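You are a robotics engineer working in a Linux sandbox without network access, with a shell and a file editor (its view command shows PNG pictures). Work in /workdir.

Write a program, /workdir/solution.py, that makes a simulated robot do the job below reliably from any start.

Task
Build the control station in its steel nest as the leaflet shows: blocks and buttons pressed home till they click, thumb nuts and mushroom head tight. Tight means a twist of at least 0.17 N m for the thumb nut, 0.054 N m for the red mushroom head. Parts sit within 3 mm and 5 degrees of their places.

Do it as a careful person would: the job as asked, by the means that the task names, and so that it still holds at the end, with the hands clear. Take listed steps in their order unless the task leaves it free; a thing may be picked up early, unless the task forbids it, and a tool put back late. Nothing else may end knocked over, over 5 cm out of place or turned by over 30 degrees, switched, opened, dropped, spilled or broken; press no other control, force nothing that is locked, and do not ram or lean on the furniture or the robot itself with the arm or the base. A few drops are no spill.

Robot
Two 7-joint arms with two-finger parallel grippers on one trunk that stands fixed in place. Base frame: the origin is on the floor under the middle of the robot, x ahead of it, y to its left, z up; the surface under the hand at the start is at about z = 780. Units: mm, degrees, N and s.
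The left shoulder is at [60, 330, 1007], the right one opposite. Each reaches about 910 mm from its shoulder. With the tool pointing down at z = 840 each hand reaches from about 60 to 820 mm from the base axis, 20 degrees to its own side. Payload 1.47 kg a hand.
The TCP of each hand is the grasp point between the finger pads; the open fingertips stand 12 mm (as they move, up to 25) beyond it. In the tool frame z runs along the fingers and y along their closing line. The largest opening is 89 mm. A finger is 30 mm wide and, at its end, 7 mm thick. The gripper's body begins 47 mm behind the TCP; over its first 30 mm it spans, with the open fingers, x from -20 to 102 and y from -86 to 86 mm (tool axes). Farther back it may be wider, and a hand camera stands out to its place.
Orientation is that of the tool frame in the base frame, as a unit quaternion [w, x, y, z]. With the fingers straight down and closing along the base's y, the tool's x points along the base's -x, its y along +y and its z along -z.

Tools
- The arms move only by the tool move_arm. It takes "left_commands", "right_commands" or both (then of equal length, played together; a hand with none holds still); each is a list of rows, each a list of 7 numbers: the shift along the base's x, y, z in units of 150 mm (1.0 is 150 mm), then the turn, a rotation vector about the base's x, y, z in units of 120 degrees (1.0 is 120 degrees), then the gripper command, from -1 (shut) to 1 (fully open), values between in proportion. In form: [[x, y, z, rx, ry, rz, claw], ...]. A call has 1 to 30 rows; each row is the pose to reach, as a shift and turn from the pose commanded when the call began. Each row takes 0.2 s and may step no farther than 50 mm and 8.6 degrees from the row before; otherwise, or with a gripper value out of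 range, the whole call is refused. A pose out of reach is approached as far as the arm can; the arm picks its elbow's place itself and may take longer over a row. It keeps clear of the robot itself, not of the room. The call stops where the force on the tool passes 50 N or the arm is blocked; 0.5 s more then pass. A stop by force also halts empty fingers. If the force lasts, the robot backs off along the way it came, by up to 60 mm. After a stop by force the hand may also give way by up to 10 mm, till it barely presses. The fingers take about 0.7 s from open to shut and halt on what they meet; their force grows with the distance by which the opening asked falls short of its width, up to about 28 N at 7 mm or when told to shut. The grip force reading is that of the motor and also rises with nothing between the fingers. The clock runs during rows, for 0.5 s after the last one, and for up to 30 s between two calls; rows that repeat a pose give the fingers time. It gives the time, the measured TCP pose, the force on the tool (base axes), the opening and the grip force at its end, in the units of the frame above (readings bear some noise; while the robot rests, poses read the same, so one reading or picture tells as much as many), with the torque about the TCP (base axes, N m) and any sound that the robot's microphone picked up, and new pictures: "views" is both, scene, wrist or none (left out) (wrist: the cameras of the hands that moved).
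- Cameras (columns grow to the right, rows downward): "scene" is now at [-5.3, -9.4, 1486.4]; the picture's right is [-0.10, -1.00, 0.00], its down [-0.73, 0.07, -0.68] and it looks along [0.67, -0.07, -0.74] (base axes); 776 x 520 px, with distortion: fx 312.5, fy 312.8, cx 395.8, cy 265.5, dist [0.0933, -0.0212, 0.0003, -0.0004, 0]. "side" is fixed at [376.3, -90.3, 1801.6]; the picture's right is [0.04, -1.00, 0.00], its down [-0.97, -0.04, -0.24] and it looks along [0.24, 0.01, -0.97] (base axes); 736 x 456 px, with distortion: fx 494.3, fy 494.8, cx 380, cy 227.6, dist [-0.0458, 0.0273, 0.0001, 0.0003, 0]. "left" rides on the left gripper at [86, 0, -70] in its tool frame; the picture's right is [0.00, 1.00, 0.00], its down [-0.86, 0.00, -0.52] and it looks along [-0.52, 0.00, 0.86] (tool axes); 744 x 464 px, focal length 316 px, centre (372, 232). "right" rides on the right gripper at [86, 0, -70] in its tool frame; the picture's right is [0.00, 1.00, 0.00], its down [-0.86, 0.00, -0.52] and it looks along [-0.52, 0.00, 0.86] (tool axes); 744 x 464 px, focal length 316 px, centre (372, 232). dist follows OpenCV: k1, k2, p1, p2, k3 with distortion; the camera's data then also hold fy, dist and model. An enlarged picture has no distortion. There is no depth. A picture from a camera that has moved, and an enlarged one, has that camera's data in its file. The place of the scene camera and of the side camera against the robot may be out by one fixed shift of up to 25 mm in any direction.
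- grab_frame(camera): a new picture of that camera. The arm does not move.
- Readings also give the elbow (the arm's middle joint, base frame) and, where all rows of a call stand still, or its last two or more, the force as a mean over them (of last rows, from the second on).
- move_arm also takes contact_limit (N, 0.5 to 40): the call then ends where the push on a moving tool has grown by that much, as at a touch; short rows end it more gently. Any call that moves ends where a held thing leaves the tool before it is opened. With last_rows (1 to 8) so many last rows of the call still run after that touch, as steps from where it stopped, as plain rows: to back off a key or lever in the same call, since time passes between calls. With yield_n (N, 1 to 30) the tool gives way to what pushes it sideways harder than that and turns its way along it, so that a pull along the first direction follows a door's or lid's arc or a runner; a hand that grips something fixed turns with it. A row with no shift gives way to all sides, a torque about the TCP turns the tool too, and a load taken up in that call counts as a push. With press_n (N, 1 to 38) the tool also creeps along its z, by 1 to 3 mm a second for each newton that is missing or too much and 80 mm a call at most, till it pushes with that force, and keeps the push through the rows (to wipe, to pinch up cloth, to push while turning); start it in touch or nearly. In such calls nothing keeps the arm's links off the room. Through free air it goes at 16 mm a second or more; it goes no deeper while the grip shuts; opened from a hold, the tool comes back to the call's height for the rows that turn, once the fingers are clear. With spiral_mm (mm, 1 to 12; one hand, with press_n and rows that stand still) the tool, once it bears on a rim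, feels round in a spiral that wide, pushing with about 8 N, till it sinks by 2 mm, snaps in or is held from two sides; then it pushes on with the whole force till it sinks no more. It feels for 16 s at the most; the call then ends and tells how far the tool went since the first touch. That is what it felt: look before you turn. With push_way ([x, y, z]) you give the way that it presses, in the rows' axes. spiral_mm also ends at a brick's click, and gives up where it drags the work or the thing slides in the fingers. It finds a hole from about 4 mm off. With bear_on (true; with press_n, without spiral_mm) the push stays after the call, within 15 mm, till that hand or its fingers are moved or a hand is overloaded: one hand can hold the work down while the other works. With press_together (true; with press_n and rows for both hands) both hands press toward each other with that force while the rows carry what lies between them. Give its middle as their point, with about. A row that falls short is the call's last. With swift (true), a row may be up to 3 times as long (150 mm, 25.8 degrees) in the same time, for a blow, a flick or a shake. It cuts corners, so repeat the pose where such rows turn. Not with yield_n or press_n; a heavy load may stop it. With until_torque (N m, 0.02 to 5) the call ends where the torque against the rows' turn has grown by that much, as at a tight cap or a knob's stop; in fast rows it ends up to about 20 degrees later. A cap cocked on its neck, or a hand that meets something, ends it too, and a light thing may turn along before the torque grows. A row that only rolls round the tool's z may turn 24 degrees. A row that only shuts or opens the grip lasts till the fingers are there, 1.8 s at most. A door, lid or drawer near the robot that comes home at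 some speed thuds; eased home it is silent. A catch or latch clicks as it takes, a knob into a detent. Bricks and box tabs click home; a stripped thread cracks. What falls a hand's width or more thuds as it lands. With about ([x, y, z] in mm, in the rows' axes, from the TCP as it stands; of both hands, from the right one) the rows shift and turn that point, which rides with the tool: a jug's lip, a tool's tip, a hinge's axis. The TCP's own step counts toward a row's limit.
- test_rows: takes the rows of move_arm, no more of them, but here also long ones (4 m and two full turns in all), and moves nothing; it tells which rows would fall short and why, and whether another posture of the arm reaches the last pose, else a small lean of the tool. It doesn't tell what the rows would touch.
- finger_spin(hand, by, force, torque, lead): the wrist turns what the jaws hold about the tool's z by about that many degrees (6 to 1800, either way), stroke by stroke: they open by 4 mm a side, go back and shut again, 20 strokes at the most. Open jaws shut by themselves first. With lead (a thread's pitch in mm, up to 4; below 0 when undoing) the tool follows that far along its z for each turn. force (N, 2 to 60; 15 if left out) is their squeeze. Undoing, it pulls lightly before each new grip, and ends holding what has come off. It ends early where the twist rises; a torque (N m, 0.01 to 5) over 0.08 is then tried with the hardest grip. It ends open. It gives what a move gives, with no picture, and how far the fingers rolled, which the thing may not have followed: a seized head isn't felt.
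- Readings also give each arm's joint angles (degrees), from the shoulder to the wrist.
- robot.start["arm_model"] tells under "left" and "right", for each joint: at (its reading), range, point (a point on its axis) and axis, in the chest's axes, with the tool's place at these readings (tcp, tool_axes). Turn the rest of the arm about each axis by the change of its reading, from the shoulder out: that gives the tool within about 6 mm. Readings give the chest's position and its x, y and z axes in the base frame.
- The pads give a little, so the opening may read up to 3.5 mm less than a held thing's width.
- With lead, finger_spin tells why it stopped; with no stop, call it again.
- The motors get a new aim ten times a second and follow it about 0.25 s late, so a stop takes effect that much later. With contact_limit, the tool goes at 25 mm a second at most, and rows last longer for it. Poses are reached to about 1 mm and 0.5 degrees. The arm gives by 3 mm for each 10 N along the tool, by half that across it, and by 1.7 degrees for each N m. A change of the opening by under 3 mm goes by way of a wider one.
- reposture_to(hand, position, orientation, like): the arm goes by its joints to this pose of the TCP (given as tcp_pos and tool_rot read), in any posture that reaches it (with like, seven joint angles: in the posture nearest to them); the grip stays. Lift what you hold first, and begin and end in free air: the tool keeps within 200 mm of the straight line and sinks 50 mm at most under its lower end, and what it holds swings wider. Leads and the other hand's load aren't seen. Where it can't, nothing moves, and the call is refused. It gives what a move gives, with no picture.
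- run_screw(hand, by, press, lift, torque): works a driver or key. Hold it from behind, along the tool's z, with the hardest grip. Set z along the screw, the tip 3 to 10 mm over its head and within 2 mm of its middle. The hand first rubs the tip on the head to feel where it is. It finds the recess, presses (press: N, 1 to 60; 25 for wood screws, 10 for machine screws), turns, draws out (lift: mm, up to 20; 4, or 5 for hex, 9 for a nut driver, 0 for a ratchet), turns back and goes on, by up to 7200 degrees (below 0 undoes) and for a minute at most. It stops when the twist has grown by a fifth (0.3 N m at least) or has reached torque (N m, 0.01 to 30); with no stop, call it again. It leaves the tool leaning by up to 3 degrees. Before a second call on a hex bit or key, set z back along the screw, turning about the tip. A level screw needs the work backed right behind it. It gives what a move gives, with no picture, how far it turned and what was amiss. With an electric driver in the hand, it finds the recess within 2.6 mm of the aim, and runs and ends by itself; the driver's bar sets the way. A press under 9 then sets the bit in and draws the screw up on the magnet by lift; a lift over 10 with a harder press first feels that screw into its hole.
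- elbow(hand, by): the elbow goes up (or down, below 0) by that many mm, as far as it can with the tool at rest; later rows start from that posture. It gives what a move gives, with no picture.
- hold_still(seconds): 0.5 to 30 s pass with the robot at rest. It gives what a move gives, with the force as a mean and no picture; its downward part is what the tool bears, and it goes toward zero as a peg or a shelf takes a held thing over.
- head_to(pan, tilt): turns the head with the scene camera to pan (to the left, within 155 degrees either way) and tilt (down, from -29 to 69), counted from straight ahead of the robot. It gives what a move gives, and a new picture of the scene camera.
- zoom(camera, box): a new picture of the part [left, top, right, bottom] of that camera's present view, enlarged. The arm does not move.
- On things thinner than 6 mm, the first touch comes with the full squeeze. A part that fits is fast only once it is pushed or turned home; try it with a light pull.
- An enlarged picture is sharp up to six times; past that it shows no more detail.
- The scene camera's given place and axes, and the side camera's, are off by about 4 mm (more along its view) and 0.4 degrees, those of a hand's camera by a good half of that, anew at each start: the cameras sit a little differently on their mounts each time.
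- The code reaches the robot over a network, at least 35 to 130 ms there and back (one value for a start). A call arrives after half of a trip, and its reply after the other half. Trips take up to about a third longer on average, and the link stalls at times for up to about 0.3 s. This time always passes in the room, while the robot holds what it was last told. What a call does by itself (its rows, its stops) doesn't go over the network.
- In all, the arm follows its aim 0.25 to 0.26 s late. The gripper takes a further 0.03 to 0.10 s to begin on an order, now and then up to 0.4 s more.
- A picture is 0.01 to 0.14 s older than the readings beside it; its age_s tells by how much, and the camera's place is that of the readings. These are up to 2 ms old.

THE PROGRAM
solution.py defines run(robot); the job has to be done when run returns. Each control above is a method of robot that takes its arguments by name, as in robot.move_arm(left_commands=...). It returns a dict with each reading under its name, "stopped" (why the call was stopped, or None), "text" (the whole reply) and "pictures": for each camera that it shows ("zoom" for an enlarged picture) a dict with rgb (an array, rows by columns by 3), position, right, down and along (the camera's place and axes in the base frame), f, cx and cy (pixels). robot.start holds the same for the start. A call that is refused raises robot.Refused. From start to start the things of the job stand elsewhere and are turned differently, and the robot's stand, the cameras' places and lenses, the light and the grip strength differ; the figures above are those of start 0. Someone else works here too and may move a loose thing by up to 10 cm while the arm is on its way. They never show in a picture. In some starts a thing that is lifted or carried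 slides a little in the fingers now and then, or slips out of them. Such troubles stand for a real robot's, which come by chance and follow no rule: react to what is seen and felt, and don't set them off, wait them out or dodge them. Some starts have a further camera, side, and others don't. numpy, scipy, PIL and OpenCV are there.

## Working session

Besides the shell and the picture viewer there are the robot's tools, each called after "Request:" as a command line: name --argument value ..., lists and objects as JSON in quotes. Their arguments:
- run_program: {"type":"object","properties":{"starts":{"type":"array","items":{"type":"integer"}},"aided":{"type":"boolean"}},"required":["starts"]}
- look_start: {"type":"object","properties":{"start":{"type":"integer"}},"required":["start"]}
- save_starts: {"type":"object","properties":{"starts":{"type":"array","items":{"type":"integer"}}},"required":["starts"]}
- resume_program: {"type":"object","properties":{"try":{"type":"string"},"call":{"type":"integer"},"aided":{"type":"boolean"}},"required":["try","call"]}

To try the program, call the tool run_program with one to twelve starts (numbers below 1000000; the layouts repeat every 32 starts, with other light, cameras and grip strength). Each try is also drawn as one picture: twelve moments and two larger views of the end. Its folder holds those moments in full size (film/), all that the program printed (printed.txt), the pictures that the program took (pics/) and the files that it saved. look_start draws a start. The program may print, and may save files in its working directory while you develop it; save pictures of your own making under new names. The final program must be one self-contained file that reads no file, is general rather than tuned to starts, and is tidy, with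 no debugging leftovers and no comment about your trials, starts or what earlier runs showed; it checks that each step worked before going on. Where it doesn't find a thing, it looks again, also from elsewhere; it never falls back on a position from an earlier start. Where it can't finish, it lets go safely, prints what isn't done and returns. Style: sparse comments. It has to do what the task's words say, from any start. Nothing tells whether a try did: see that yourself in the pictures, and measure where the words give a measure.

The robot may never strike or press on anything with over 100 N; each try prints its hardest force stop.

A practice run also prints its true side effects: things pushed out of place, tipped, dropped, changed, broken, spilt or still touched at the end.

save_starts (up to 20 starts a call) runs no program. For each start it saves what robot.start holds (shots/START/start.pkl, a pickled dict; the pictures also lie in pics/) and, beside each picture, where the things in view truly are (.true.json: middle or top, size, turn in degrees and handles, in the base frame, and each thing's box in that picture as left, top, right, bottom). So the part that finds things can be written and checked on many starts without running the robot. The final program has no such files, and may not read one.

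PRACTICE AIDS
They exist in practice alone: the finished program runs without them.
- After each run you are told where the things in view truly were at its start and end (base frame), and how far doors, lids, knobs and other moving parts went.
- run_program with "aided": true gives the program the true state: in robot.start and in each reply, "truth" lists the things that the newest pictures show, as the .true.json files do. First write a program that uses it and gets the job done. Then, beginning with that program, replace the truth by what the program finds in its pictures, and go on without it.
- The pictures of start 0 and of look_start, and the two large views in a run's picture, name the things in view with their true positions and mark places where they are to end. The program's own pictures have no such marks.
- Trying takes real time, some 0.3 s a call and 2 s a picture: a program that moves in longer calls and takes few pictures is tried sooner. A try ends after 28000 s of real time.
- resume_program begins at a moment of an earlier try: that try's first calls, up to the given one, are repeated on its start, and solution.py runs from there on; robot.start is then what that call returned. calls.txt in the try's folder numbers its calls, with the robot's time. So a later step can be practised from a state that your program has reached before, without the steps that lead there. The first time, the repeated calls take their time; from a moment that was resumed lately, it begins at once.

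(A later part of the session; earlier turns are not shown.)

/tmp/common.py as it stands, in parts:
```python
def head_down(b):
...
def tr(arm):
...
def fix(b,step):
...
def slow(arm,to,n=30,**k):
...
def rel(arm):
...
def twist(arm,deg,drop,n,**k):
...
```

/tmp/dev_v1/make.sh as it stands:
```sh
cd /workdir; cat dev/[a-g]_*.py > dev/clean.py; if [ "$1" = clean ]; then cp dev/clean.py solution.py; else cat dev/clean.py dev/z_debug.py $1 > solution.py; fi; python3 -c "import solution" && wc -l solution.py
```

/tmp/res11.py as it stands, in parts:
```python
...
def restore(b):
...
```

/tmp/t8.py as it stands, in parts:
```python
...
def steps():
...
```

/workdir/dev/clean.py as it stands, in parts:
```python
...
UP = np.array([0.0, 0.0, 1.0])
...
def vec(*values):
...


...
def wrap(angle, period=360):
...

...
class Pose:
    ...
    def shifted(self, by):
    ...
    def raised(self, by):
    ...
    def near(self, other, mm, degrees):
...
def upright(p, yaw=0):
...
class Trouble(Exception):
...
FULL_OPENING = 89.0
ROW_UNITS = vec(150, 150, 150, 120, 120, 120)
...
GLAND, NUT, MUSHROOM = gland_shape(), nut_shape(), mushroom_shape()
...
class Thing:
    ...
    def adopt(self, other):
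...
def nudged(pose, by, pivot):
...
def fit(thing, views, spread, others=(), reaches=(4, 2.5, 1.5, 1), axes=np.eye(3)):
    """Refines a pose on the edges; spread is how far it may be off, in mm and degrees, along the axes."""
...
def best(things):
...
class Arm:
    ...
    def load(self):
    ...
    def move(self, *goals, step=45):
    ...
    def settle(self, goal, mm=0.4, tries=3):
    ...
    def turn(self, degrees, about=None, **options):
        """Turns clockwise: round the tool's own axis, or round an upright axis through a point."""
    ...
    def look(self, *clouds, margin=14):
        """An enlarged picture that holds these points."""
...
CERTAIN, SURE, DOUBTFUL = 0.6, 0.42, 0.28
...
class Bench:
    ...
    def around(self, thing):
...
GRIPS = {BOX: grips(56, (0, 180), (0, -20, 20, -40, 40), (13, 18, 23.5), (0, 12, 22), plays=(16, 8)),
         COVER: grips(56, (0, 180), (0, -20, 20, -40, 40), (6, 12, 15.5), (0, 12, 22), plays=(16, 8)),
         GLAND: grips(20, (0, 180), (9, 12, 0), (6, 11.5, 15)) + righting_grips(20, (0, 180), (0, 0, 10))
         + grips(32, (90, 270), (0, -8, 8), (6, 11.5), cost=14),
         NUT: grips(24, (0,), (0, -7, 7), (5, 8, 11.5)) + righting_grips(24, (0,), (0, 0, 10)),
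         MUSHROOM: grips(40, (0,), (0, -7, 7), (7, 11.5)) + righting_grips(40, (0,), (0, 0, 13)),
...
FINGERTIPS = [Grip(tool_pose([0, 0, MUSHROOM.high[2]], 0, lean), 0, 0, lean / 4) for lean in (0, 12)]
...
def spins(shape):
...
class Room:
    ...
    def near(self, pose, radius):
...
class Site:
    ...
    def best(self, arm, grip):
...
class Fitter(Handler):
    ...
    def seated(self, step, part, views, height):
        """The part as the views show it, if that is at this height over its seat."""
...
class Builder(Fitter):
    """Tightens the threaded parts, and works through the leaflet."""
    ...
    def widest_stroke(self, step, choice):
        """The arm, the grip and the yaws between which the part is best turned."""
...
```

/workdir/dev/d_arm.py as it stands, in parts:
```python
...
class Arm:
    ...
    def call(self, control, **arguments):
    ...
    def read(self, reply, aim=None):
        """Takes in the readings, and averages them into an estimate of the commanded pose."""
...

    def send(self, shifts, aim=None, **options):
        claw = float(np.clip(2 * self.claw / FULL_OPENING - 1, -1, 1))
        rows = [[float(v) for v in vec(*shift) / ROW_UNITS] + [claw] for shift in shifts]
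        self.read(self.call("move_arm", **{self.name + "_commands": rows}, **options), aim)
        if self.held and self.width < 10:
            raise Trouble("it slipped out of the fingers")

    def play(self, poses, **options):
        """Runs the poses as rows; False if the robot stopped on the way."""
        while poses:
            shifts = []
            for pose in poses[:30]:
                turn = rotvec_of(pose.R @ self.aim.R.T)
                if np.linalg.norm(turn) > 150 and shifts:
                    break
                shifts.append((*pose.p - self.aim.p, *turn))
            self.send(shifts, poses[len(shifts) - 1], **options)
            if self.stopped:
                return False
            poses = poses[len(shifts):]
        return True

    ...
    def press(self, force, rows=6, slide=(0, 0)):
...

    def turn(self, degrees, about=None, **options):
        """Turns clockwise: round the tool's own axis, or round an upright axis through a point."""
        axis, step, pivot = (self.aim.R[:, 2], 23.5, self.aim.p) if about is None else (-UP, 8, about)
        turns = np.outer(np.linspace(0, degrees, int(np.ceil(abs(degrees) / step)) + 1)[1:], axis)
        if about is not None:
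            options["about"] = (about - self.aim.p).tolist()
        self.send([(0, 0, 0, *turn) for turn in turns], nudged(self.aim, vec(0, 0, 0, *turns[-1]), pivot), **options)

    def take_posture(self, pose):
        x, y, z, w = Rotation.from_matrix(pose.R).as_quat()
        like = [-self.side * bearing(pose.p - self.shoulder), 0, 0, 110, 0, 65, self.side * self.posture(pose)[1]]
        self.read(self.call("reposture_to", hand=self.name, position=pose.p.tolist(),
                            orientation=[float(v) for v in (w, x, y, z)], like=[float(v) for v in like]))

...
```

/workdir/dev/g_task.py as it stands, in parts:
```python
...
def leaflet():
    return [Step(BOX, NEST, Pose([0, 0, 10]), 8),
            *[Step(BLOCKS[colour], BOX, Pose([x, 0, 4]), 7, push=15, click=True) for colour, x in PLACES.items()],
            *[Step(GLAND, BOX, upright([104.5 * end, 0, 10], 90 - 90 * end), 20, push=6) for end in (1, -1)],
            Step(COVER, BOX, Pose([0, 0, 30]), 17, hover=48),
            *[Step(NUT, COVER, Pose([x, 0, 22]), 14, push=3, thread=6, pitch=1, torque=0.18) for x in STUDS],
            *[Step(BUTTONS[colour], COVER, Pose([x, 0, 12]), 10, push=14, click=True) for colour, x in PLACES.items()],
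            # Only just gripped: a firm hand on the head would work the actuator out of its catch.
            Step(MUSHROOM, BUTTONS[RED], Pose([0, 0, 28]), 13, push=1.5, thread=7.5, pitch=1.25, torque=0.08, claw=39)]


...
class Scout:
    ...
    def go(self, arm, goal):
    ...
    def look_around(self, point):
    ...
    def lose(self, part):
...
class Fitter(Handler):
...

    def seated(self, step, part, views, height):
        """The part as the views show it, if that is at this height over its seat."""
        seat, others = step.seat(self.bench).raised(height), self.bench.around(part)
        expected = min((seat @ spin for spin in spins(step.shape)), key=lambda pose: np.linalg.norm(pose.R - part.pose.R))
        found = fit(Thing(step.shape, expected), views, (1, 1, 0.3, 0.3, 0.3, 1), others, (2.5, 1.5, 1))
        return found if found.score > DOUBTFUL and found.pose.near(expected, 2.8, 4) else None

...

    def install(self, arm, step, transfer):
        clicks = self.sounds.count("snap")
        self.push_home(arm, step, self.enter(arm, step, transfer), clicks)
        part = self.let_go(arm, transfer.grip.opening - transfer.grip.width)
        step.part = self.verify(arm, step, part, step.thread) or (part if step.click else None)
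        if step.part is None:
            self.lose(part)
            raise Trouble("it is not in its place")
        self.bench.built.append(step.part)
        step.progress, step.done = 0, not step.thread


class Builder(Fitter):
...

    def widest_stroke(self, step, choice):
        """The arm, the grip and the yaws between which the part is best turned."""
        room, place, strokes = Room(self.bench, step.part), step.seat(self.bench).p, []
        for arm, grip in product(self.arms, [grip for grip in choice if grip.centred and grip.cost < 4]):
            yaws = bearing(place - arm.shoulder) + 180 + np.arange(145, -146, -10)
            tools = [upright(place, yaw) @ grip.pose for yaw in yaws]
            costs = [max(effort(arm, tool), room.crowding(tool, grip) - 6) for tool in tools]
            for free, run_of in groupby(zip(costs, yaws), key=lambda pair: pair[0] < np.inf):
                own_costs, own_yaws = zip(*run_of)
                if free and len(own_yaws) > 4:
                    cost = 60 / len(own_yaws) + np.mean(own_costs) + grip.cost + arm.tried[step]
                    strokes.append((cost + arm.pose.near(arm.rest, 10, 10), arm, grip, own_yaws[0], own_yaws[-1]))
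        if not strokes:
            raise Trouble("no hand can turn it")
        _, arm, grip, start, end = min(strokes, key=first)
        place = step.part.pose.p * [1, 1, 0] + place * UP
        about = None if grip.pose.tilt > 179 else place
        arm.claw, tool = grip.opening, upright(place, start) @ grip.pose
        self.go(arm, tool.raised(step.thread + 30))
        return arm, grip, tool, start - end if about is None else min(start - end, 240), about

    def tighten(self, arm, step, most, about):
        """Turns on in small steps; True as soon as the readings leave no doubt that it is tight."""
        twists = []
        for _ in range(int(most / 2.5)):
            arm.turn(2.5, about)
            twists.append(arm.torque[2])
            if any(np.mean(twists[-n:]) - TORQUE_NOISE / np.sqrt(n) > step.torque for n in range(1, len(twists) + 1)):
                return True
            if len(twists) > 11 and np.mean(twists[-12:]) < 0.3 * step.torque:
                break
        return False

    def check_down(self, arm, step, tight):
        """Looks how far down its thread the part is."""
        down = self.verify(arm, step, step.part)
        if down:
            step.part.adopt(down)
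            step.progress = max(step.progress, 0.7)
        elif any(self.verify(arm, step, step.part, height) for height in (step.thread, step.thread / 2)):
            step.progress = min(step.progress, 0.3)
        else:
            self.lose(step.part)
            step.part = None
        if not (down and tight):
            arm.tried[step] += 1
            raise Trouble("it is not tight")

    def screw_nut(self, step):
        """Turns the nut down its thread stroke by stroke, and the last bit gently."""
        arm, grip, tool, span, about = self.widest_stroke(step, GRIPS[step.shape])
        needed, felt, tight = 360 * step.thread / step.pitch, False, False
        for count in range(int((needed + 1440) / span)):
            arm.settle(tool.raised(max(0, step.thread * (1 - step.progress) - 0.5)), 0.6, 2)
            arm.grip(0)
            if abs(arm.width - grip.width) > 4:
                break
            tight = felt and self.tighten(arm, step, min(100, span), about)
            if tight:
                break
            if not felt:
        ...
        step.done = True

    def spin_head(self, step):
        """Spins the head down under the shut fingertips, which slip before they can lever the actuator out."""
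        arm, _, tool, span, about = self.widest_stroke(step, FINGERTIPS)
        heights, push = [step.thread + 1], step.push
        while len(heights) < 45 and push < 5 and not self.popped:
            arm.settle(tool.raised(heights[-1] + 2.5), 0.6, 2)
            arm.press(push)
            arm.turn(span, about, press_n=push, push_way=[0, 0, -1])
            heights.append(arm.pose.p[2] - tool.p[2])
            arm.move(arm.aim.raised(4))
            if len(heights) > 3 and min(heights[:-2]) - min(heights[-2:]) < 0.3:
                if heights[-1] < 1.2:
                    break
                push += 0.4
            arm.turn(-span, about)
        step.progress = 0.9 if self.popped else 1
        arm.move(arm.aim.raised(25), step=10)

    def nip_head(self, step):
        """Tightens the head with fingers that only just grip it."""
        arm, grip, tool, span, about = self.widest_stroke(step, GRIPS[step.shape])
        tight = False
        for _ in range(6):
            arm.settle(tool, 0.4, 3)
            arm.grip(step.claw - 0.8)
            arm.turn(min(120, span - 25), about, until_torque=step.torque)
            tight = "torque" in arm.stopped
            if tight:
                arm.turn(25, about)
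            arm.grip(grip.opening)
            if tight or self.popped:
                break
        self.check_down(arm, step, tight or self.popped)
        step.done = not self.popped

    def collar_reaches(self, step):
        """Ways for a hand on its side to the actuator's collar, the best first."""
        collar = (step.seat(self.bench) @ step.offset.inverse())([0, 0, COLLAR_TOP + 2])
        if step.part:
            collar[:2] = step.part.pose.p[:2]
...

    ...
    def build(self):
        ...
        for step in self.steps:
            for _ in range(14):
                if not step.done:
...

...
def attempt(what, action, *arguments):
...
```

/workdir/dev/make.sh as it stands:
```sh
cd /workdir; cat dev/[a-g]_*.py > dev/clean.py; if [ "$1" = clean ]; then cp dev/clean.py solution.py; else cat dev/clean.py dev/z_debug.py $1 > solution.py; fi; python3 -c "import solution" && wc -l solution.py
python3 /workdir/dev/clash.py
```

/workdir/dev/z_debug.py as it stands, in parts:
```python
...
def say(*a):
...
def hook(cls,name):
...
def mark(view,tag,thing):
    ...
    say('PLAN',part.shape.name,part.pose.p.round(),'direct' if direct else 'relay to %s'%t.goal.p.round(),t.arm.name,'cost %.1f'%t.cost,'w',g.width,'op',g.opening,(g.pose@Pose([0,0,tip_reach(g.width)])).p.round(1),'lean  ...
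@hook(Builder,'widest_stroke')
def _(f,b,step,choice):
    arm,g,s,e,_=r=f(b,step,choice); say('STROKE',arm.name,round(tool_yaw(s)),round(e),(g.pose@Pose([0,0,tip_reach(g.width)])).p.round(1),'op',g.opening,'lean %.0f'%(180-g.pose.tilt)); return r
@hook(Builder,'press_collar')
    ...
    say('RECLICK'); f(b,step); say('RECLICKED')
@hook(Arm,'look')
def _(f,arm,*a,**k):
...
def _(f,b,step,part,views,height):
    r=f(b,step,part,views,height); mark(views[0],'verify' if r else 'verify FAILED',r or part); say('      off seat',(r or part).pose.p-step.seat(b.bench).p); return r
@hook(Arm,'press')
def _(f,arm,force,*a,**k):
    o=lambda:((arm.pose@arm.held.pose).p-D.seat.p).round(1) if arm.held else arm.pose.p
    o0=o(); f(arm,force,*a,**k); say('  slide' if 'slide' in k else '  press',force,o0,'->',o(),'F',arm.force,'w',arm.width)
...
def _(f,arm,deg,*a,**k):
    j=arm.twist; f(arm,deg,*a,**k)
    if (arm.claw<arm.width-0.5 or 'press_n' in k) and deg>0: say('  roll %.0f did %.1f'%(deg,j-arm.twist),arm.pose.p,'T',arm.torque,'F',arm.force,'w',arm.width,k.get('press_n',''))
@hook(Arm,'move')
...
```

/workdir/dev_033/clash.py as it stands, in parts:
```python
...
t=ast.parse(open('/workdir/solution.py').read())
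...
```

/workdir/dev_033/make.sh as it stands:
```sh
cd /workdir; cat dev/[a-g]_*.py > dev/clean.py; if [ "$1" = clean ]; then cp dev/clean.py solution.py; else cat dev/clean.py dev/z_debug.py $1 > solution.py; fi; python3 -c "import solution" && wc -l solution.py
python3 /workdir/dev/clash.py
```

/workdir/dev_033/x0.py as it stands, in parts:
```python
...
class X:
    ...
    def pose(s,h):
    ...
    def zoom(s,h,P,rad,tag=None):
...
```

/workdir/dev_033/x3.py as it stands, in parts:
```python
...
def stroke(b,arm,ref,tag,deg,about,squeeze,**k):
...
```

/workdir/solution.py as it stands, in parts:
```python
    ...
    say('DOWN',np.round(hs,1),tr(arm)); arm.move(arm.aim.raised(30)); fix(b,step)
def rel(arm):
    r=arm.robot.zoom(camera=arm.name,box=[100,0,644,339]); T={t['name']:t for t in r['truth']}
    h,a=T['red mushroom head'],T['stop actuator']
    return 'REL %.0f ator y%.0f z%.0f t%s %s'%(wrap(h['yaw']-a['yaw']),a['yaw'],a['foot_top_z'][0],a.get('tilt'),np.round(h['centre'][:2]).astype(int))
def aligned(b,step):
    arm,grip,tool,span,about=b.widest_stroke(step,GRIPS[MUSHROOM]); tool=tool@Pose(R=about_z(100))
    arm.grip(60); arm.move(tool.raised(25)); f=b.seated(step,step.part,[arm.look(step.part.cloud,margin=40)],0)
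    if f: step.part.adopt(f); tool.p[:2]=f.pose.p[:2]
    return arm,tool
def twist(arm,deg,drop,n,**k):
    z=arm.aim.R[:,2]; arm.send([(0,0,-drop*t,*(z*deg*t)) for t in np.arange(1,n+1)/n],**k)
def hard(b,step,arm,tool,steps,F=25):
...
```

```bash
cd /workdir; grep "DOWN\|TRY\|CLOSED\|TWIST\|MORE\|BACK\|OPEN\|TROUBLE\|Error" runs/054_start11/log.txt | cut -c1-220
```

```text
[ 890 c7] TRY 0 28 290.0 [-1.2 -0.3  8. ] REL 72 ator y97 z832 t0 [452 165]
[ 894 c8]    CLOSED False [ 0.1 -0.1  0. ] w 39.8
[ 900 c10]    TWIST True did 261 [-0.7  0.5  8.5] tilt 0.1 [-0.01 -0.01 -0.01] [ 0.5 -0.4  1.3]  head [452 167] z868 y-112 t1| ator [452 166] z833 y-74 t1|
[ 902 c12]    OPEN True REL -38 ator y-73 z833 t0 [452 166]
[ 958 c39] TRY 1 14 290.0 [1.  0.8 7.3] REL -38 ator y-72 z832 t0 [452 165]
[ 962 c40]    CLOSED False [0.2 0.3 0.1] w 39.9
[ 965 c42]    TWIST True did 264 [-0.2  0.4  8.4] tilt 0.8 [-0.03  0.06  0.03] [-1.5  0.7  1.8]  head [453 164] z867 y-30 t3| ator [453 166] z832 y74 t3|
[ 966 c44]    OPEN True REL -103 ator y75 z833 t0 [452 167]
[1022 c71] TRY 2 20 290.0 [1.  1.1 5.7] REL -104 ator y76 z832 t0 [452 166]
[1026 c72]    CLOSED False [ 0.1 -0.4  0. ] w 39.8
[1031 c74]    TWIST True did 264 [-0.3 -1.2  6.8] tilt 0.5 [-0.01  0.03  0.01] [-1.2 -0.3  1.3]  head [453 163] z866 y53 t5| ator [453 166] z832 y-135 t5|
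[1032 c76]    OPEN True REL -173 ator y-133 z833 t0 [453 166]
[1088 c102] TRY 3 28 290.0 [-0.8  0.1  6.2] REL -173 ator y-131 z832 t0 [453 166]
[1092 c103]    CLOSED False [-0.1  0.1 -0.8] w 39.9
[1098 c105]    TWIST True did 264 [0.5 1.4 6.3] tilt 0.0 [ 0.   -0.01  0.  ] [1.  0.  0.8]  head [451 169] z866 y137 t5| ator [451 167] z832 y36 t5|
[1100 c107]    OPEN True REL 101 ator y37 z833 t0 [451 166]
[1137 c128] TROUBLE the actuator did not click home again
[1188 c153] TRY 4 14 290.0 [-0.2 -1.1  3.8] REL 100 ator y39 z832 t0 [452 166]
[1194 c154]    CLOSED True [0.5 0.  0.4] w 40.0
[1197 c156]    TWIST True did 264 [ 0.4 -0.7  5.3] tilt 0.3 [ 0.   -0.04 -0.01] [-0.7 -0.5  1.1]  head [452 166] z867 y-141 t1| ator [452 165] z833 y126 t1|
[1199 c158]    OPEN True REL 93 ator y126 z833 t0 [452 165]
[1253 c182] TRY 5 20 290.0 [0.3 0.2 4.6] REL 93 ator y126 z832 t0 [452 165]
[1258 c183]    CLOSED False [ 0.1 -0.2  0.3] w 39.9
[1262 c185]    TWIST True did 263 [0.8 0.4 5.5] tilt 0.3 [ 0.   -0.04  0.01] [ 0.  -0.8  0.7]  head [452 166] z867 y-60 t0| ator [452 166] z833 y4 t0|
[1264 c187]    OPEN True REL -64 ator y4 z833 t0 [452 166]
[1327 c214] TRY 6 28 290.0 [1.4 0.6 2.6] REL -64 ator y0 z832 t0 [452 166]
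[1331 c215]    CLOSED False [0. 0. 0.] w 39.0
[1338 c217]    TWIST False did 264 [1.1 0.8 1.6] tilt 0.2 [-0.02 -0.02 -0.01] [-0.2 -0.8 -1.1]  head [452 166] z865 y16 t0| ator [452 166] z832 y0 t0|
[1339 c219]    OPEN False REL 16 ator y0 z832 t0 [452 166]
[1345 c224] TRY 7 14 290.0 [-0.6 -0.9 -0.1] REL 16 ator y0 z832 t0 [452 166]
[1350 c225]    CLOSED False [0.1 0.2 0.9] w 39.4
[1353 c227]    TWIST False did 263 [-0.1 -0.1  0. ] tilt 0.2 [-0.01  0.02  0.02] [-0.6 -0.3 -1.4]  head [452 166] z864 y98 t0| ator [452 166] z832 y0 t0|
[1355 c229]    OPEN False REL 98 ator y0 z832 t0 [452 166]
[1361 c234] TRY 8 20 290.0 [-0.4  0.  -0.6] REL 98 ator y0 z832 t0 [452 166]
[1366 c235]    CLOSED False [0. 0. 0.] w 39.0
[1371 c237]    TWIST False did 262 [-0.3  0.2 -1.1] tilt 0.3 [ 0.01 -0.01 -0.01] [ 0.2 -0.4  0.1]  head [452 166] z863 y178 t0| ator [452 166] z832 y0 t0|
[1372 c239]    OPEN False REL 178 ator y0 z832 t0 [452 166]
[1378 c244] TRY 9 28 290.0 [ 0.6 -0.2  0.6] REL 178 ator y0 z832 t0 [452 166]
[1383 c245]    CLOSED False [0.  0.1 0.2] w 40.0
[1389 c247]    TWIST False did 263 [ 0.2 -0.2 -0.1] tilt 0.1 [ 0.01 -0.03 -0.01] [ 0.1  0.7 -0.5]  head [452 165] z862 y-102 t0| ator [452 165] z832 y0 t0|
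[1391 c249]    OPEN False REL -102 ator y0 z832 t0 [452 165]
```

```bash
cd /workdir; grep -n -A8 "MUSHROOM =\|^BUTTONS\|^NUT =\|def finger_shape" dev/b_shapes.py | cut -c1-200; grep -v "went\|MOVE OFF\|moved\|off seat\|settle\|  thing\|roll\|POSTURE" runs/054_start11/log.txt | sed -n '/TRY 3/,/TRY 4/p' | cut -c1-200
```

```text
251:def finger_shape(opening):
252-    s, half, tip = Shape("fingers"), opening / 2, tip_reach(opening)
253-    for side in (-1, 1):
254-        s.slab((-14.5, 15), (half * side, (half + 7) * side), (tip - 38, tip - 1.5), BLACK, outline=False)
255-        s.slab((-8, 8), ((half + 7) * side, (half + 13) * side), (tip - 45, tip - 11), BLACK, outline=False)
256-        s.slab((-14, 14), (half * side, (half + 20) * side), (tip - 70, tip - 38), BLACK, outline=False)
257-        s.line((15, (half + 7.95) * side, tip - 35), (15, (half + 7.95) * side, tip - 3))
258-        s.line((15, (half + 2) * side, tip - 1.57), (15, (half + 8) * side, tip - 1.57))
259-        s.line((-12, half * side, tip - 1.56), (12, half * side, tip - 1.56))
--
266:GLAND, NUT, MUSHROOM = gland_shape(), nut_shape(), mushroom_shape()
267-TRAYS = [tray_shape("housing tray", SLATE), tray_shape("button tray", PALE, ((0, 0), (0, 72), (85, 0)))]
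268-BLOCKS = {GREEN: block_shape("green contact block", GREEN),
269-          BLUE: block_shape("blue lamp block", BLUE),
270-          RED: block_shape("red contact block", RED)}
271:BUTTONS = {GREEN: button_shape("run button", GREEN, ((10, 21.2), (14.3,), PLAIN, (0, 1)),
272-                               ((21.2, 25.3), (11.3,), GREEN, (0, 1))),
273-           BLUE: button_shape("pilot lens", BLUE, ((10, 20), (14.4,), BLACK, (0,)),
274-                              ((20, 25), (13.1,), BLUE, (0,)), ((25, 29), (13.1, 8.9), BLUE, (0,))),
275-           RED: button_shape("stop actuator", BLACK, ((10, 24), (14.3,), BLACK, (0, 1)),
276-                             ((24, 28), (8.9,), RED, (0, 1)), ((28, 37), (4,), PLAIN, (0,)),
277-                             ((37, 38), (4, 3), PLAIN, (1,)))}
[1088 c102] TRY 3 28 290.0 [-0.8  0.1  6.2] REL -173 ator y-131 z832 t0 [453 166]
[1092 c103]    CLOSED False [-0.1  0.1 -0.8] w 39.9
[1098 c104]    > move_arm ['heard: pop']
[1098 c105]    TWIST True did 264 [0.5 1.4 6.3] tilt 0.0 [ 0.   -0.01  0.  ] [1.  0.  0.8]  head [451 169] z866 y137 t5| ator [451 167] z832 y36 t5|
[1100 c107]    OPEN True REL 101 ator y37 z833 t0 [451 166]
[1101 c108] RECLICK
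[1113 c113]    > test_rows ['every row is in reach']
[1118 c115]   feel False [-0.7 -1.8 -1.7] F [ 0.3 -0.2  0.1]
[1123 c119]   feel False [ 0.1 -0.6 -0. ] F [0.3 0.5 0.1]
[1137 c128] TROUBLE the actuator did not click home again
[1137 c128] RECLICK
[1143 c131]    > test_rows ['every row is in reach']
[1148 c133]   feel False [-2.  -0.5  1.1] F [0.4 0.5 0.2]
[1153 c137]   feel False [-0.3  0.2  1.9] F [-1.8  0.2  2.4]
[1158 c141]    > move_arm ['heard: snap']
[1166 c145] RECLICKED
[1184 c147] STROKE right 17 290 [0. 0. 7.] op 52 lean 0
[1185 c149]   verify #5 mushroom head sc 0.32 [451.3 165.1 863.7] err xy [-0.7 -0.8] foot -3.4 yaw 0.0 tilt 0.1/0
[1188 c153] TRY 4 14 290.0 [-0.2 -1.1  3.8] REL 100 ator y39 z832 t0 [452 166]
```

```bash
cd /workdir; sed -n '/^def mushroom_shape/,/^def /p' dev/b_shapes.py; python3 - <<'E'
import pickle,cv2,numpy as np
log,*_=pickle.load(open('runs/054_start11/views.pkl','rb'))
print(len(log))
E
ls runs/054_start11/pics | tail -5; ls runs/054_start11/film
```

```text
def mushroom_shape():
    s = Shape("mushroom head", symmetry=0)
    s.cone((0, 8.3), (9,), RED, rings=())
    s.cone((8.3, 18.2), (19.9,), RED)
    s.cone((18.2, 22), (19, 6), RED, rings=())
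    return s.finish(RED, (ON_SIDE, ON_HEAD))


@lru_cache(None)
def finger_shape(opening):
7
855_zoom.png
858_zoom.json
858_zoom.png
860_zoom.json
860_zoom.png
00_873s.png
01_919s.png
02_968s.png
03_1020s.png
04_1078s.png
05_1137s.png
06_1137s.png
07_1197s.png
08_1262s.png
09_1331s.png
10_1403s.png
11_1403s.png
```

```bash
cd /workdir; cat > /tmp/x.py <<'E'
def _build(b):
    restore(b); step=head_down(b); h=8; pops=0
    for i in range(14):
        fix(b,step)
        if i==0 or moved:
            arm,grip,tool,span,about=b.widest_stroke(step,GRIPS[MUSHROOM]); arm.grip(60)
            f=b.seated(step,step.part,[arm.look(step.part.cloud,margin=40)],h)
            if f: tool.p[:2]=f.pose.p[:2]
        arm.grip(45); arm.settle(tool.raised(max(h-5.5,-1.5)),0.4,2); p0=arm.pose.p
        n=(28,14,20)[i%3]
        say('TRY',i,n,span,(arm.pose.p-tool.p).round(1),rel(arm))
        slow(arm,38,15,yield_n=1); say('   CLOSED',b.popped,(arm.pose.p-p0).round(1),'w',arm.width)
        y=arm.twist; twist(arm,min(span,280),0,n,yield_n=1); did=y-arm.twist
        say('   TWIST',b.popped,'did %.0f'%did,(arm.pose.p-tool.p).round(1),'tilt %.1f'%(180-arm.pose.tilt),arm.torque,arm.force,arm.stopped,tr(arm))
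        tool.p[:2]=arm.pose.p[:2]; h=max(0,h-(0.3 if b.popped else 0.9))
        arm.grip(48); say('   OPEN',b.popped,rel(arm)); moved=b.popped; pops+=moved
        if moved: arm.move(arm.aim.raised(30),step=20)
        else: arm.turn(-abs(did))
        if i==10 or pops>3: break
Builder.build=_build
E
sh dev/make.sh "/tmp/res11.py /tmp/common.py /tmp/x.py"
```

```text
2084 solution.py
twice: ['run']
undefined: set()
```

Request:
resume_program --try "033_start11" --call 550 --aided true

```text
start 11: the program ran to its end; ended at 1125 s after 117 calls; force stops 0; side effects: none; picture: runs/055_start11/film.png
truly, at the start (base frame, mm): steel nest middle [434.0, 127.0, 789.0], turned 66.0 degrees; station box middle [490.0, 415.0, 817.0], turned -90.0 degrees; cable gland middle [653.0, 407.0, 794.0], turned 2.0 degrees; cable gland middle [743.0, 40.0, 790.0], turned 38.0 degrees; station cover middle [580.0, 415.0, 795.0], turned -90.0 degrees; green contact block middle [509.0, -109.0, 801.0], turned 161.0 degrees; blue lamp block middle [640.0, -90.0, 801.0], turned -68.0 degrees; red contact block middle [659.0, 96.0, 797.0], turned -144.0 degrees; thumb nut middle [601.0, 221.0, 788.0], turned 60.0 degrees; thumb nut middle [648.0, 152.0, 788.0], turned 124.0 degrees; green run button middle [558.0, -240.0, 797.0], turned 0.0 degrees; blue pilot lens middle [662.0, 36.0, 794.0], turned 76.0 degrees; stop actuator middle [585.0, 59.0, 799.0], turned 76.0 degrees; red mushroom head middle [465.0, -185.0, 795.0], turned 117.0 degrees; button tray middle [558.0, -155.0, 787.0], turned -90.0 degrees; orange wooden block middle [478.0, -375.0, 802.0], turned -8.0 degrees
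truly, at the end (base frame, mm): steel nest middle [434.0, 127.0, 789.0], turned 66.0 degrees; station box middle [435.0, 127.0, 823.0], turned 66.0 degrees; cable gland middle [476.0, 223.0, 810.0], turned 66.0 degrees; cable gland middle [393.0, 32.0, 810.0], turned -114.0 degrees; station cover middle [435.0, 128.0, 831.0], turned 66.0 degrees; thumb nut middle [467.0, 201.0, 850.0], turned 28.0 degrees; thumb nut middle [402.0, 54.0, 850.0], turned 82.0 degrees; green run button middle [418.0, 90.0, 845.0], turned 37.0 degrees; blue pilot lens middle [435.0, 128.0, 847.0], turned 21.0 degrees; stop actuator middle [452.0, 166.0, 852.0], turned 87.0 degrees; red mushroom head middle [452.0, 166.0, 878.0], turned -148.0 degrees; yellow wooden block middle [475.0, -444.0, 802.0], turned 3.0 degrees; orange wooden block middle [478.0, -375.0, 802.0], turned -8.0 degrees; white wooden block middle [542.0, -373.0, 802.0], turned 4.0 degrees; green wooden block middle [555.0, -424.0, 802.0], turned -5.0 degrees; block tray middle [556.0, -410.0, 793.0], turned -1.0 degrees
Not done: mushroom head
```

```bash
cd /workdir; grep "DOWN\|TRY\|CLOSED\|TWIST\|MORE\|BACK\|OPEN\|TROUBLE\|Error" runs/055_start11/log.txt | cut -c1-220
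```

```text
[ 892 c7] TRY 0 28 290.0 [-1.5  0.7  2.3] REL 72 ator y97 z832 t0 [452 165]
[ 896 c8]    CLOSED False [ 0.  -0.2  0.1] w 39.1
[ 902 c10]    TWIST True did 260 [-1.   0.7  3. ] tilt 0.1 [ 0.01 -0.01 -0.01] [ 0.6  0.7 -0.6]  head [451 167] z868 y-111 t1| ator [451 166] z833 y-20 t1|
[ 904 c12]    OPEN True REL -91 ator y-20 z833 t0 [451 166]
[ 961 c39] TRY 1 14 290.0 [0.8 1.  2.2] REL -91 ator y-19 z832 t0 [452 166]
[ 966 c40]    CLOSED False [0.  0.3 0.1] w 39.9
[ 969 c42]    TWIST True did 263 [-0.1  0.8  3.3] tilt 0.2 [-0.02  0.04  0.04] [-1.1  0.7  0.6]  head [453 165] z867 y-30 t3| ator [453 166] z833 y117 t3|
[ 970 c44]    OPEN True REL -146 ator y121 z833 t0 [452 167]
[1026 c71] TRY 2 20 290.0 [0.2 0.1 1.3] REL -147 ator y121 z832 t0 [452 166]
[1031 c72]    CLOSED False [0.9 0.4 0. ] w 39.9
[1036 c74]    TWIST True did 264 [0.2 0.1 2.3] tilt 0.2 [-0.01  0.01 -0.02] [-0.2 -0.1  0.8]  head [453 165] z867 y54 t2| ator [453 166] z833 y-122 t2|
[1037 c76]    OPEN True REL 175 ator y-121 z833 t0 [453 166]
[1089 c99] TRY 3 28 290.0 [-0.   0.1  2.3] REL 176 ator y-126 z832 t0 [452 166]
[1094 c100]    CLOSED False [0.  0.1 0.4] w 39.4
[1100 c102]    TWIST False did 264 [-0.4 -0.1  1.6] tilt 0.2 [ 0.    0.02 -0.01] [ 0.6 -0.1  0.4]  head [452 166] z866 y129 t0| ator [452 166] z832 y-126 t0|
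[1101 c104]    OPEN False REL -105 ator y-126 z832 t0 [452 166]
[1108 c109] TRY 4 14 290.0 [0.8 0.9 0.2] REL -105 ator y-126 z832 t0 [452 166]
[1113 c110]    CLOSED False [ 0.2 -0.2  0.3] w 39.6
[1116 c112]    TWIST True did 264 [ 0.1 -0.3  1. ] tilt 0.3 [0.01 0.01 0.03] [-0.2 -0.2  0.9]  head [452 165] z866 y-150 t2| ator [453 166] z833 y85 t2|
[1117 c114]    OPEN True REL 125 ator y87 z833 t0 [452 166]
```

```bash
cd /workdir; grep -c "heard: .*pop" runs/0[0-3]*/log.txt | grep -v ":0" | head -20; grep -n "^def best" -A4 dev/*.py | head -12; grep -n "def adopt" -A6 dev/c_vision.py; for r in runs/03[0-3]*; do grep -B12 -m1 "heard: .*pop" $r/log.txt | grep "STROKE\|PLAN\|pop" | cut -c1-100; done
```

```text
runs/014_start0/log.txt:1
runs/014_start3/log.txt:1
runs/014_start4/log.txt:1
runs/016_start0/log.txt:1
runs/016_start1/log.txt:1
runs/016_start2/log.txt:1
runs/016_start3/log.txt:1
runs/016_start4/log.txt:2
runs/016_start7/log.txt:1
runs/016_start9/log.txt:2
runs/018_start1/log.txt:1
runs/018_start2/log.txt:1
runs/018_start3/log.txt:1
runs/018_start4/log.txt:1
runs/021_start4/log.txt:1
runs/025_start4/log.txt:1
runs/026_start4/log.txt:1
runs/027_start4/log.txt:1
runs/028_start4/log.txt:1
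runs/031_start4/log.txt:1
dev/c_vision.py:262:def best(things):
dev/c_vision.py-263-    return max(things, key=lambda thing: thing.score)
dev/c_vision.py-264-
dev/c_vision.py-265-
dev/c_vision.py-266-def plainer(level, free):
--
dev/clean.py:649:def best(things):
dev/clean.py-650-    return max(things, key=lambda thing: thing.score)
dev/clean.py-651-
dev/clean.py-652-
dev/clean.py-653-def plainer(level, free):
--
52:    def adopt(self, other):
53-        vars(self).update(vars(other))
54-
55-    def hides(self, points, eye):
56-        hidden = np.linalg.norm(np.cross(unit(points - eye), self.middle - eye), axis=1) < self.shape.radius
57-        if hidden.any():
58-            inverse = self.pose.inverse()
turn 45 1.4 1.6 6.8 F 0.6 -0.6 0.6 T 0.03 -0.03 -0.01 w 39.4 j 7.7 heard: pop
turn 90 -0.3 0.3 0.2 F -1.9 0.4 -0.8 T -0.01 0.1 -0.01 w 40.0 j -46.3 heard: pop
[ 910 c522] STROKE left 308 18 [0. 0. 7.] op 52 lean 0
[ 962 c539]    > move_arm ['heard: pop']
[ 873 c550] STROKE right 377 87 [0. 0. 7.] op 52 lean 0
[ 910 c562]    > move_arm ['heard: pop']
[ 879 c506] STROKE right 367 77 [0. 0. 7.] op 52 lean 0
[ 925 c522]    > move_arm ['heard: pop']
[ 864 c516] STROKE left 305 15 [0. 0. 7.] op 52 lean 0
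[ 929 c543]    > move_arm ['heard: pop']
```

```bash
cd /workdir; for r in runs/01[468]* runs/02[0-9]*; do [ -f $r/log.txt ] && awk '/PLAN|STROKE/{l=$0} /heard: .*pop/{print FILENAME, substr(l,1,70)}' $r/log.txt; done | cut -c1-120 | head -30
```

```text
runs/014_start0/log.txt [ 909 c487] PLAN mushroom head [ 731. -358.  783.] direct right cost 2
runs/014_start3/log.txt [1232 c755] PLAN mushroom head [ 494. -169.  784.] direct left cost 0.
runs/014_start4/log.txt [ 730 c433] PLAN mushroom head [ 605. -200.  784.] direct right cost 0
runs/016_start0/log.txt [ 816 c464] PLAN mushroom head [ 731. -358.  784.] direct right cost 2
runs/016_start1/log.txt [ 822 c477] PLAN mushroom head [ 622. -374.  784.] direct right cost 1
runs/016_start2/log.txt [ 741 c462] STROKE right 367 77 [0. 0. 7.] op 52 lean 0
runs/016_start3/log.txt [ 775 c458] PLAN mushroom head [ 494. -169.  783.] direct left cost 0.
runs/016_start4/log.txt [ 732 c460] STROKE right 364 74 [0. 0. 7.] op 52 lean 0
runs/016_start4/log.txt [ 732 c460] STROKE right 364 74 [0. 0. 7.] op 52 lean 0
runs/016_start7/log.txt [ 937 c548] PLAN mushroom head [ 683. -173.  784.] direct right cost 0
runs/016_start9/log.txt [ 882 c538] STROKE right 381 91 [0. 0. 7.] op 52 lean 0
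runs/016_start9/log.txt [ 882 c538] STROKE right 381 91 [0. 0. 7.] op 52 lean 0
runs/018_start1/log.txt [ 670 c402] STROKE right 357 67 [0. 0. 7.] op 52 lean 0
runs/018_start2/log.txt [ 572 c369] STROKE right 367 77 [0. 0. 7.] op 52 lean 0
runs/018_start3/log.txt [ 593 c369] STROKE left 300 10 [0. 0. 7.] op 52 lean 0
runs/018_start4/log.txt [ 561 c364] STROKE right 364 74 [0. 0. 7.] op 52 lean 0
runs/021_start4/log.txt 
runs/025_start4/log.txt 
runs/026_start4/log.txt 
runs/027_start4/log.txt 
runs/028_start4/log.txt 
```

```bash
cd /workdir; python3 - <<'E'
import re
p='dev/g_task.py'; s=open(p).read()
def sub(a,b,cnt=1):
    global s
    assert s.count(a)>=1,a
    s=s.replace(a,b) if cnt==0 else s.replace(a,b,cnt)
def block(start,end,new):
    global s
    i=s.index(start); j=s.index(end,i); s=s[:i]+new+s[j:]
block("    def seated(self","    def install(",'''    def seated(self, step, part, views, heights):
        """The part as the views show it, if that is at one of these heights over its seat."""
        seat, others, found = step.seat(self.bench), self.bench.around(part), []
        seat = min((seat @ spin for spin in spins(step.shape)), key=lambda pose: np.linalg.norm(pose.R - part.pose.R))
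        for expected in map(seat.raised, heights):
            thing = fit(Thing(step.shape, expected), views, (1, 1, 0.3, 0.3, 0.3, 1), others, (2.5, 1.5, 1))
            if thing.score > DOUBTFUL and thing.pose.near(expected, 2.8, 4):
                found.append(thing)
        return best(found) if found else None

    def verify(self, arm, step, part, heights):
        arm.move(arm.aim.raised(50), step=20)
        return (self.seated(step, part, [arm.look(part.cloud, margin=40)], heights)
                or self.seated(step, part, self.look_around(part.middle), heights))

''')
sub("self.verify(arm, step, part, step.thread)","self.verify(arm, step, part, [step.thread])")
sub('''    def widest_stroke(self, step, choice):
        """The arm, the grip and the yaws between which the part is best turned."""''','''    def prepare_stroke(self, step, choice, most=300):
        """Brings the hand that can best turn the part over it; gives the arm, grip, first tool pose and angle of a stroke."""''')
block("        place = step.part.pose.p * [1, 1, 0] + place * UP\n        about","    def tighten(",'''        span = min(start - end, most, 300 if grip.pose.tilt > 179 else 240)
        tool = upright(step.part.pose.p * [1, 1, 0] + place * UP, (start + end + span) / 2) @ grip.pose
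        arm.claw = grip.opening
        self.go(arm, tool.raised(step.thread + 30))
        return arm, grip, tool, span

''')
sub("def tighten(self, arm, step, most, about):","def tighten(self, arm, step, most):")
sub("arm.turn(2.5, about)","arm.turn(2.5, step.part.middle)")
block("    def check_down(","    def screw_nut(",'''    def check_down(self, arm, step, tight):
        """Looks how far down its thread the part is."""
        seen = self.verify(arm, step, step.part, np.linspace(0, step.thread, 3))
        if seen is None:
            self.lose(step.part)
            step.part = None
            raise Trouble("it has come off")
        step.part.adopt(seen)
        down = seen.pose.p[2] - step.seat(self.bench).p[2] < step.thread / 4
        step.progress = max(step.progress, 0.7) if down else min(step.progress, 0.3)
        if not (down and tight):
            arm.tried[step] += 1
            raise Trouble("it is not tight")

''')
sub("        arm, grip, tool, span, about = self.widest_stroke(step, GRIPS[step.shape])\n        needed, felt, tight = 360 * step.thread / step.pitch, False, False",
    "        arm, grip, tool, span = self.prepare_stroke(step, GRIPS[step.shape])\n        needed, about, felt, tight = 360 * step.thread / step.pitch, step.part.middle, False, False")
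sub("self.tighten(arm, step, min(100, span), about)","self.tighten(arm, step, min(100, span))")
block("    def spin_head(","    def collar_reaches(",'''    def spin_head(self, step):
        """Spins the head down under the shut fingertips, which slip where a grip would lever the actuator out."""
        arm, _, tool, span = self.prepare_stroke(step, FINGERTIPS)
        heights, push = [step.thread + 1], step.push
        while len(heights) < 45 and push < 5 and not self.popped:
            arm.settle(tool.raised(heights[-1] + 2.5), 0.6, 2)
            arm.press(push)
            arm.turn(span, step.part.middle, press_n=push, push_way=[0, 0, -1])
            heights.append(arm.pose.p[2] - tool.p[2])
            arm.move(arm.aim.raised(8))
            if len(heights) > 3 and min(heights[:-2]) - min(heights[-2:]) < 0.3:
                if heights[-1] < 1.2:
                    break
                push += 0.4
            arm.turn(-span, step.part.middle)
        step.progress = 0.9 if self.popped else 1
        arm.move(arm.aim.raised(25), step=10)

    def nip_head(self, step):
        """Tightens the head in one short stroke, with a hand that centres itself on it."""
        arm, grip, tool, _ = self.prepare_stroke(step, GRIPS[step.shape], 60)
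        seen = self.seated(step, step.part, [arm.look(step.part.cloud, margin=40)], [0]) or step.part
        tool, about = tool.shifted((seen.middle - step.part.middle) * [1, 1, 0]), seen.middle
        step.part.adopt(seen)
        arm.settle(tool.raised(1))
        arm.grip(grip.width + 5)
        arm.ease_shut(grip.width - 6.5, rows=30)
        if step.progress > 1:
            arm.turn(-18, about)
        arm.turn(46, about, until_torque=step.torque)
        tight = "torque" in arm.stopped
        arm.ease_shut(arm.claw, rows=5)
        arm.turn(15, about)
        arm.grip(grip.opening)
        step.progress = 1 + (tight and self.popped)
        self.check_down(arm, step, tight or self.popped)
        step.done = not self.popped

''')
sub("torque=0.08, claw=39","torque=0.11, claw=39")
sub("for _ in range(14):","for _ in range(24):")
open(p,'w').write(s)

p='dev/d_arm.py'; s=open(p).read()
block("    def send(self","    def play(",'''    def send(self, shifts, aim=None, claws=None, **options):
        claws = np.broadcast_to(self.claw if claws is None else claws, len(shifts))
        rows = np.c_[vec(*shifts) / ROW_UNITS, np.clip(2 * claws / FULL_OPENING - 1, -1, 1)]
        self.read(self.call("move_arm", **{self.name + "_commands": rows.tolist()}, **options), aim)
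        if self.held and self.width < 10:
            raise Trouble("it slipped out of the fingers")

''')
block("    def turn(self","    def take_posture(",'''    def ease_shut(self, opening, rows):
        """Shuts the fingers slowly, while the hand gives way to what they meet."""
        claws, self.claw = np.linspace(self.claw, opening, rows), opening
        self.send([[0] * 6] * rows, claws=claws, yield_n=1)

    def turn(self, degrees, about, **options):
        """Turns clockwise round an upright axis through a point; an upright tool just rolls."""
        rolls = self.aim.tilt > 175
        axis, step, pivot = (self.aim.R[:, 2], 23.5, self.aim.p) if rolls else (-UP, 8, about)
        turns = np.outer(np.linspace(0, degrees, int(np.ceil(abs(degrees) / step)) + 1)[1:], axis)
        if not rolls:
            options["about"] = (about - self.aim.p).tolist()
        self.send([(0, 0, 0, *turn) for turn in turns], nudged(self.aim, vec(0, 0, 0, *turns[-1]), pivot), **options)

''')
open(p,'w').write(s)

p='dev/z_debug.py'; s=open(p).read()
sub('''@hook(Builder,'widest_stroke')
def _(f,b,step,choice):
    arm,g,s,e,_=r=f(b,step,choice)''','''@hook(Builder,'prepare_stroke')
def _(f,b,step,*a):
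    arm,g,s,e=r=f(b,step,*a)''')
sub("@hook(Arm,'look')",'''def rel(arm):
    T={t['name']:t for t in arm.robot.zoom(camera=arm.name,box=[100,0,644,339]).get('truth') or []}
    h,a=T.get('red mushroom head'),T.get('stop actuator')
    return 'REL %.0f ator y%.0f z%.0f head z%.0f'%(wrap(h['yaw']-a['yaw']),a['yaw'],a['foot_top_z'][0],h['foot_top_z'][0]) if h and a else ''
@hook(Builder,'spin_head')
def _(f,b,step):
    say('SPIN'); f(b,step); say('SPUN',step.progress,b.popped)
@hook(Builder,'nip_head')
def _(f,b,step):
    say('NIP',step.progress); f(b,step); say('NIPPED',step.progress,b.popped)
@hook(Arm,'look')''')
sub("    r=f(b,step,part,views,height); mark(views[0],'verify' if r else 'verify FAILED',r or part); say('      off seat',(r or part).pose.p-step.seat(b.bench).p); return r",
"""    r=f(b,step,part,views,height); mark(views[0],'verify' if r else 'verify FAILED',r or part); say('      off seat',(r or part).pose.p-step.seat(b.bench).p)
    T={t['name']:t for t in views[0].truth}; h,a=T.get('red mushroom head'),T.get('stop actuator')
    if step.shape is MUSHROOM and h and a: say('   REL %.0f ator y%.0f z%.0f head z%.0f'%(wrap(h['yaw']-a['yaw']),a['yaw'],a['foot_top_z'][0],h['foot_top_z'][0]))
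    return r""")
s=re.sub(r"def rel\(arm\):\n.*\n.*\n.*\n","",s,count=1)
sub("'w',arm.width,k.get('press_n',''))","'w',arm.width,k.get('press_n',''),'STOP' if arm.stopped else '')")
open(p,'w').write(s)
E
cat > /tmp/x.py <<'E'
def _ready(b):
    restore(b); step=b.steps[-1]; b.bench.loose.clear(); step.part=Thing(MUSHROOM,step.seat(b.bench).raised(8)); b.bench.built.append(step.part)
_b=Builder.build
def _build(b):
    _b(b); step=b.steps[-1]
    for i in range(6):
        step.done=False; step.progress=2
        for _ in range(6):
            if not step.done: attempt('x',b.advance,step)
Builder.get_ready=_ready; Builder.build=_build
E
sh dev/make.sh "/tmp/res11.py /tmp/x.py"; cat /tmp/res11.py | cut -c1-200
```

```text
2047 solution.py
twice: ['run']
undefined: set()

import base64,zlib
BLOB='eJyUvQ+QlGW+79e7y57l7HLWVkFRUVtFRcW1V1HZhHN9Z6ZX+8/M0CAqKmqLqOiyu5O9nipPiqQ6XA63D6GoLg8hHUJRbxFCvfVWV1efvp1J19Tc2dehw50ihEwIoSZTE9KX4lJTZDK378S7oc45dW945fnO++E5umdjFcfP+fr5/Z4/79tP99swbHHJf/Hxd2
def restore(b):
    mounts,clutter,bare,height,st=pickle.loads(zlib.decompress(base64.b64decode(BLOB)))
    S={s.name:s for s in FIXTURES+PARTS}
    for a in b.arms: p,R,a.lens.gain=mounts[a.name]; a.lens.mount=Pose(p,R); a.claw=a.width
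    be=b.bench; be.clutter,be.bare,be.height=clutter.astype(float),bare.astype(float),height
    be.fixed,be.loose,be.built=[[Thing(S[n],Pose(p,R)) for n,p,R in g] for g in st[2]]
    for step,t in zip(b.steps,be.built): step.part,step.done=t,True
    b.sounds.append('snap')
```

Request:
resume_program --try "033_start11" --call 550 --aided true

```text
start 11: the program ran to its end; ended at 1610 s after 348 calls; force stops 0; side effects: none; picture: runs/056_start11/film.png
truly, at the start (base frame, mm): steel nest middle [434.0, 127.0, 789.0], turned 66.0 degrees; station box middle [490.0, 415.0, 817.0], turned -90.0 degrees; cable gland middle [653.0, 407.0, 794.0], turned 2.0 degrees; cable gland middle [743.0, 40.0, 790.0], turned 38.0 degrees; station cover middle [580.0, 415.0, 795.0], turned -90.0 degrees; green contact block middle [509.0, -109.0, 801.0], turned 161.0 degrees; blue lamp block middle [640.0, -90.0, 801.0], turned -68.0 degrees; red contact block middle [659.0, 96.0, 797.0], turned -144.0 degrees; thumb nut middle [601.0, 221.0, 788.0], turned 60.0 degrees; thumb nut middle [648.0, 152.0, 788.0], turned 124.0 degrees; green run button middle [558.0, -240.0, 797.0], turned 0.0 degrees; blue pilot lens middle [662.0, 36.0, 794.0], turned 76.0 degrees; stop actuator middle [585.0, 59.0, 799.0], turned 76.0 degrees; red mushroom head middle [465.0, -185.0, 795.0], turned 117.0 degrees; button tray middle [558.0, -155.0, 787.0], turned -90.0 degrees; orange wooden block middle [478.0, -375.0, 802.0], turned -8.0 degrees
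truly, at the end (base frame, mm): steel nest middle [434.0, 127.0, 789.0], turned 66.0 degrees; station box middle [434.0, 127.0, 823.0], turned 67.0 degrees; cable gland middle [476.0, 223.0, 810.0], turned 67.0 degrees; cable gland middle [393.0, 32.0, 810.0], turned -113.0 degrees; station cover middle [435.0, 128.0, 831.0], turned 66.0 degrees; thumb nut middle [466.0, 201.0, 850.0], turned 28.0 degrees; thumb nut middle [403.0, 54.0, 850.0], turned 82.0 degrees; green run button middle [418.0, 90.0, 845.0], turned 37.0 degrees; blue pilot lens middle [435.0, 128.0, 847.0], turned 21.0 degrees; stop actuator middle [452.0, 166.0, 851.0], turned -22.0 degrees; red mushroom head middle [452.0, 166.0, 871.0], turned 50.0 degrees; yellow wooden block middle [475.0, -444.0, 802.0], turned 3.0 degrees; orange wooden block middle [478.0, -375.0, 802.0], turned -8.0 degrees; white wooden block middle [542.0, -373.0, 802.0], turned 4.0 degrees; green wooden block middle [555.0, -424.0, 802.0], turned -5.0 degrees; block tray middle [556.0, -410.0, 793.0], turned -1.0 degrees
x: it is not tight
The control station is built.
```

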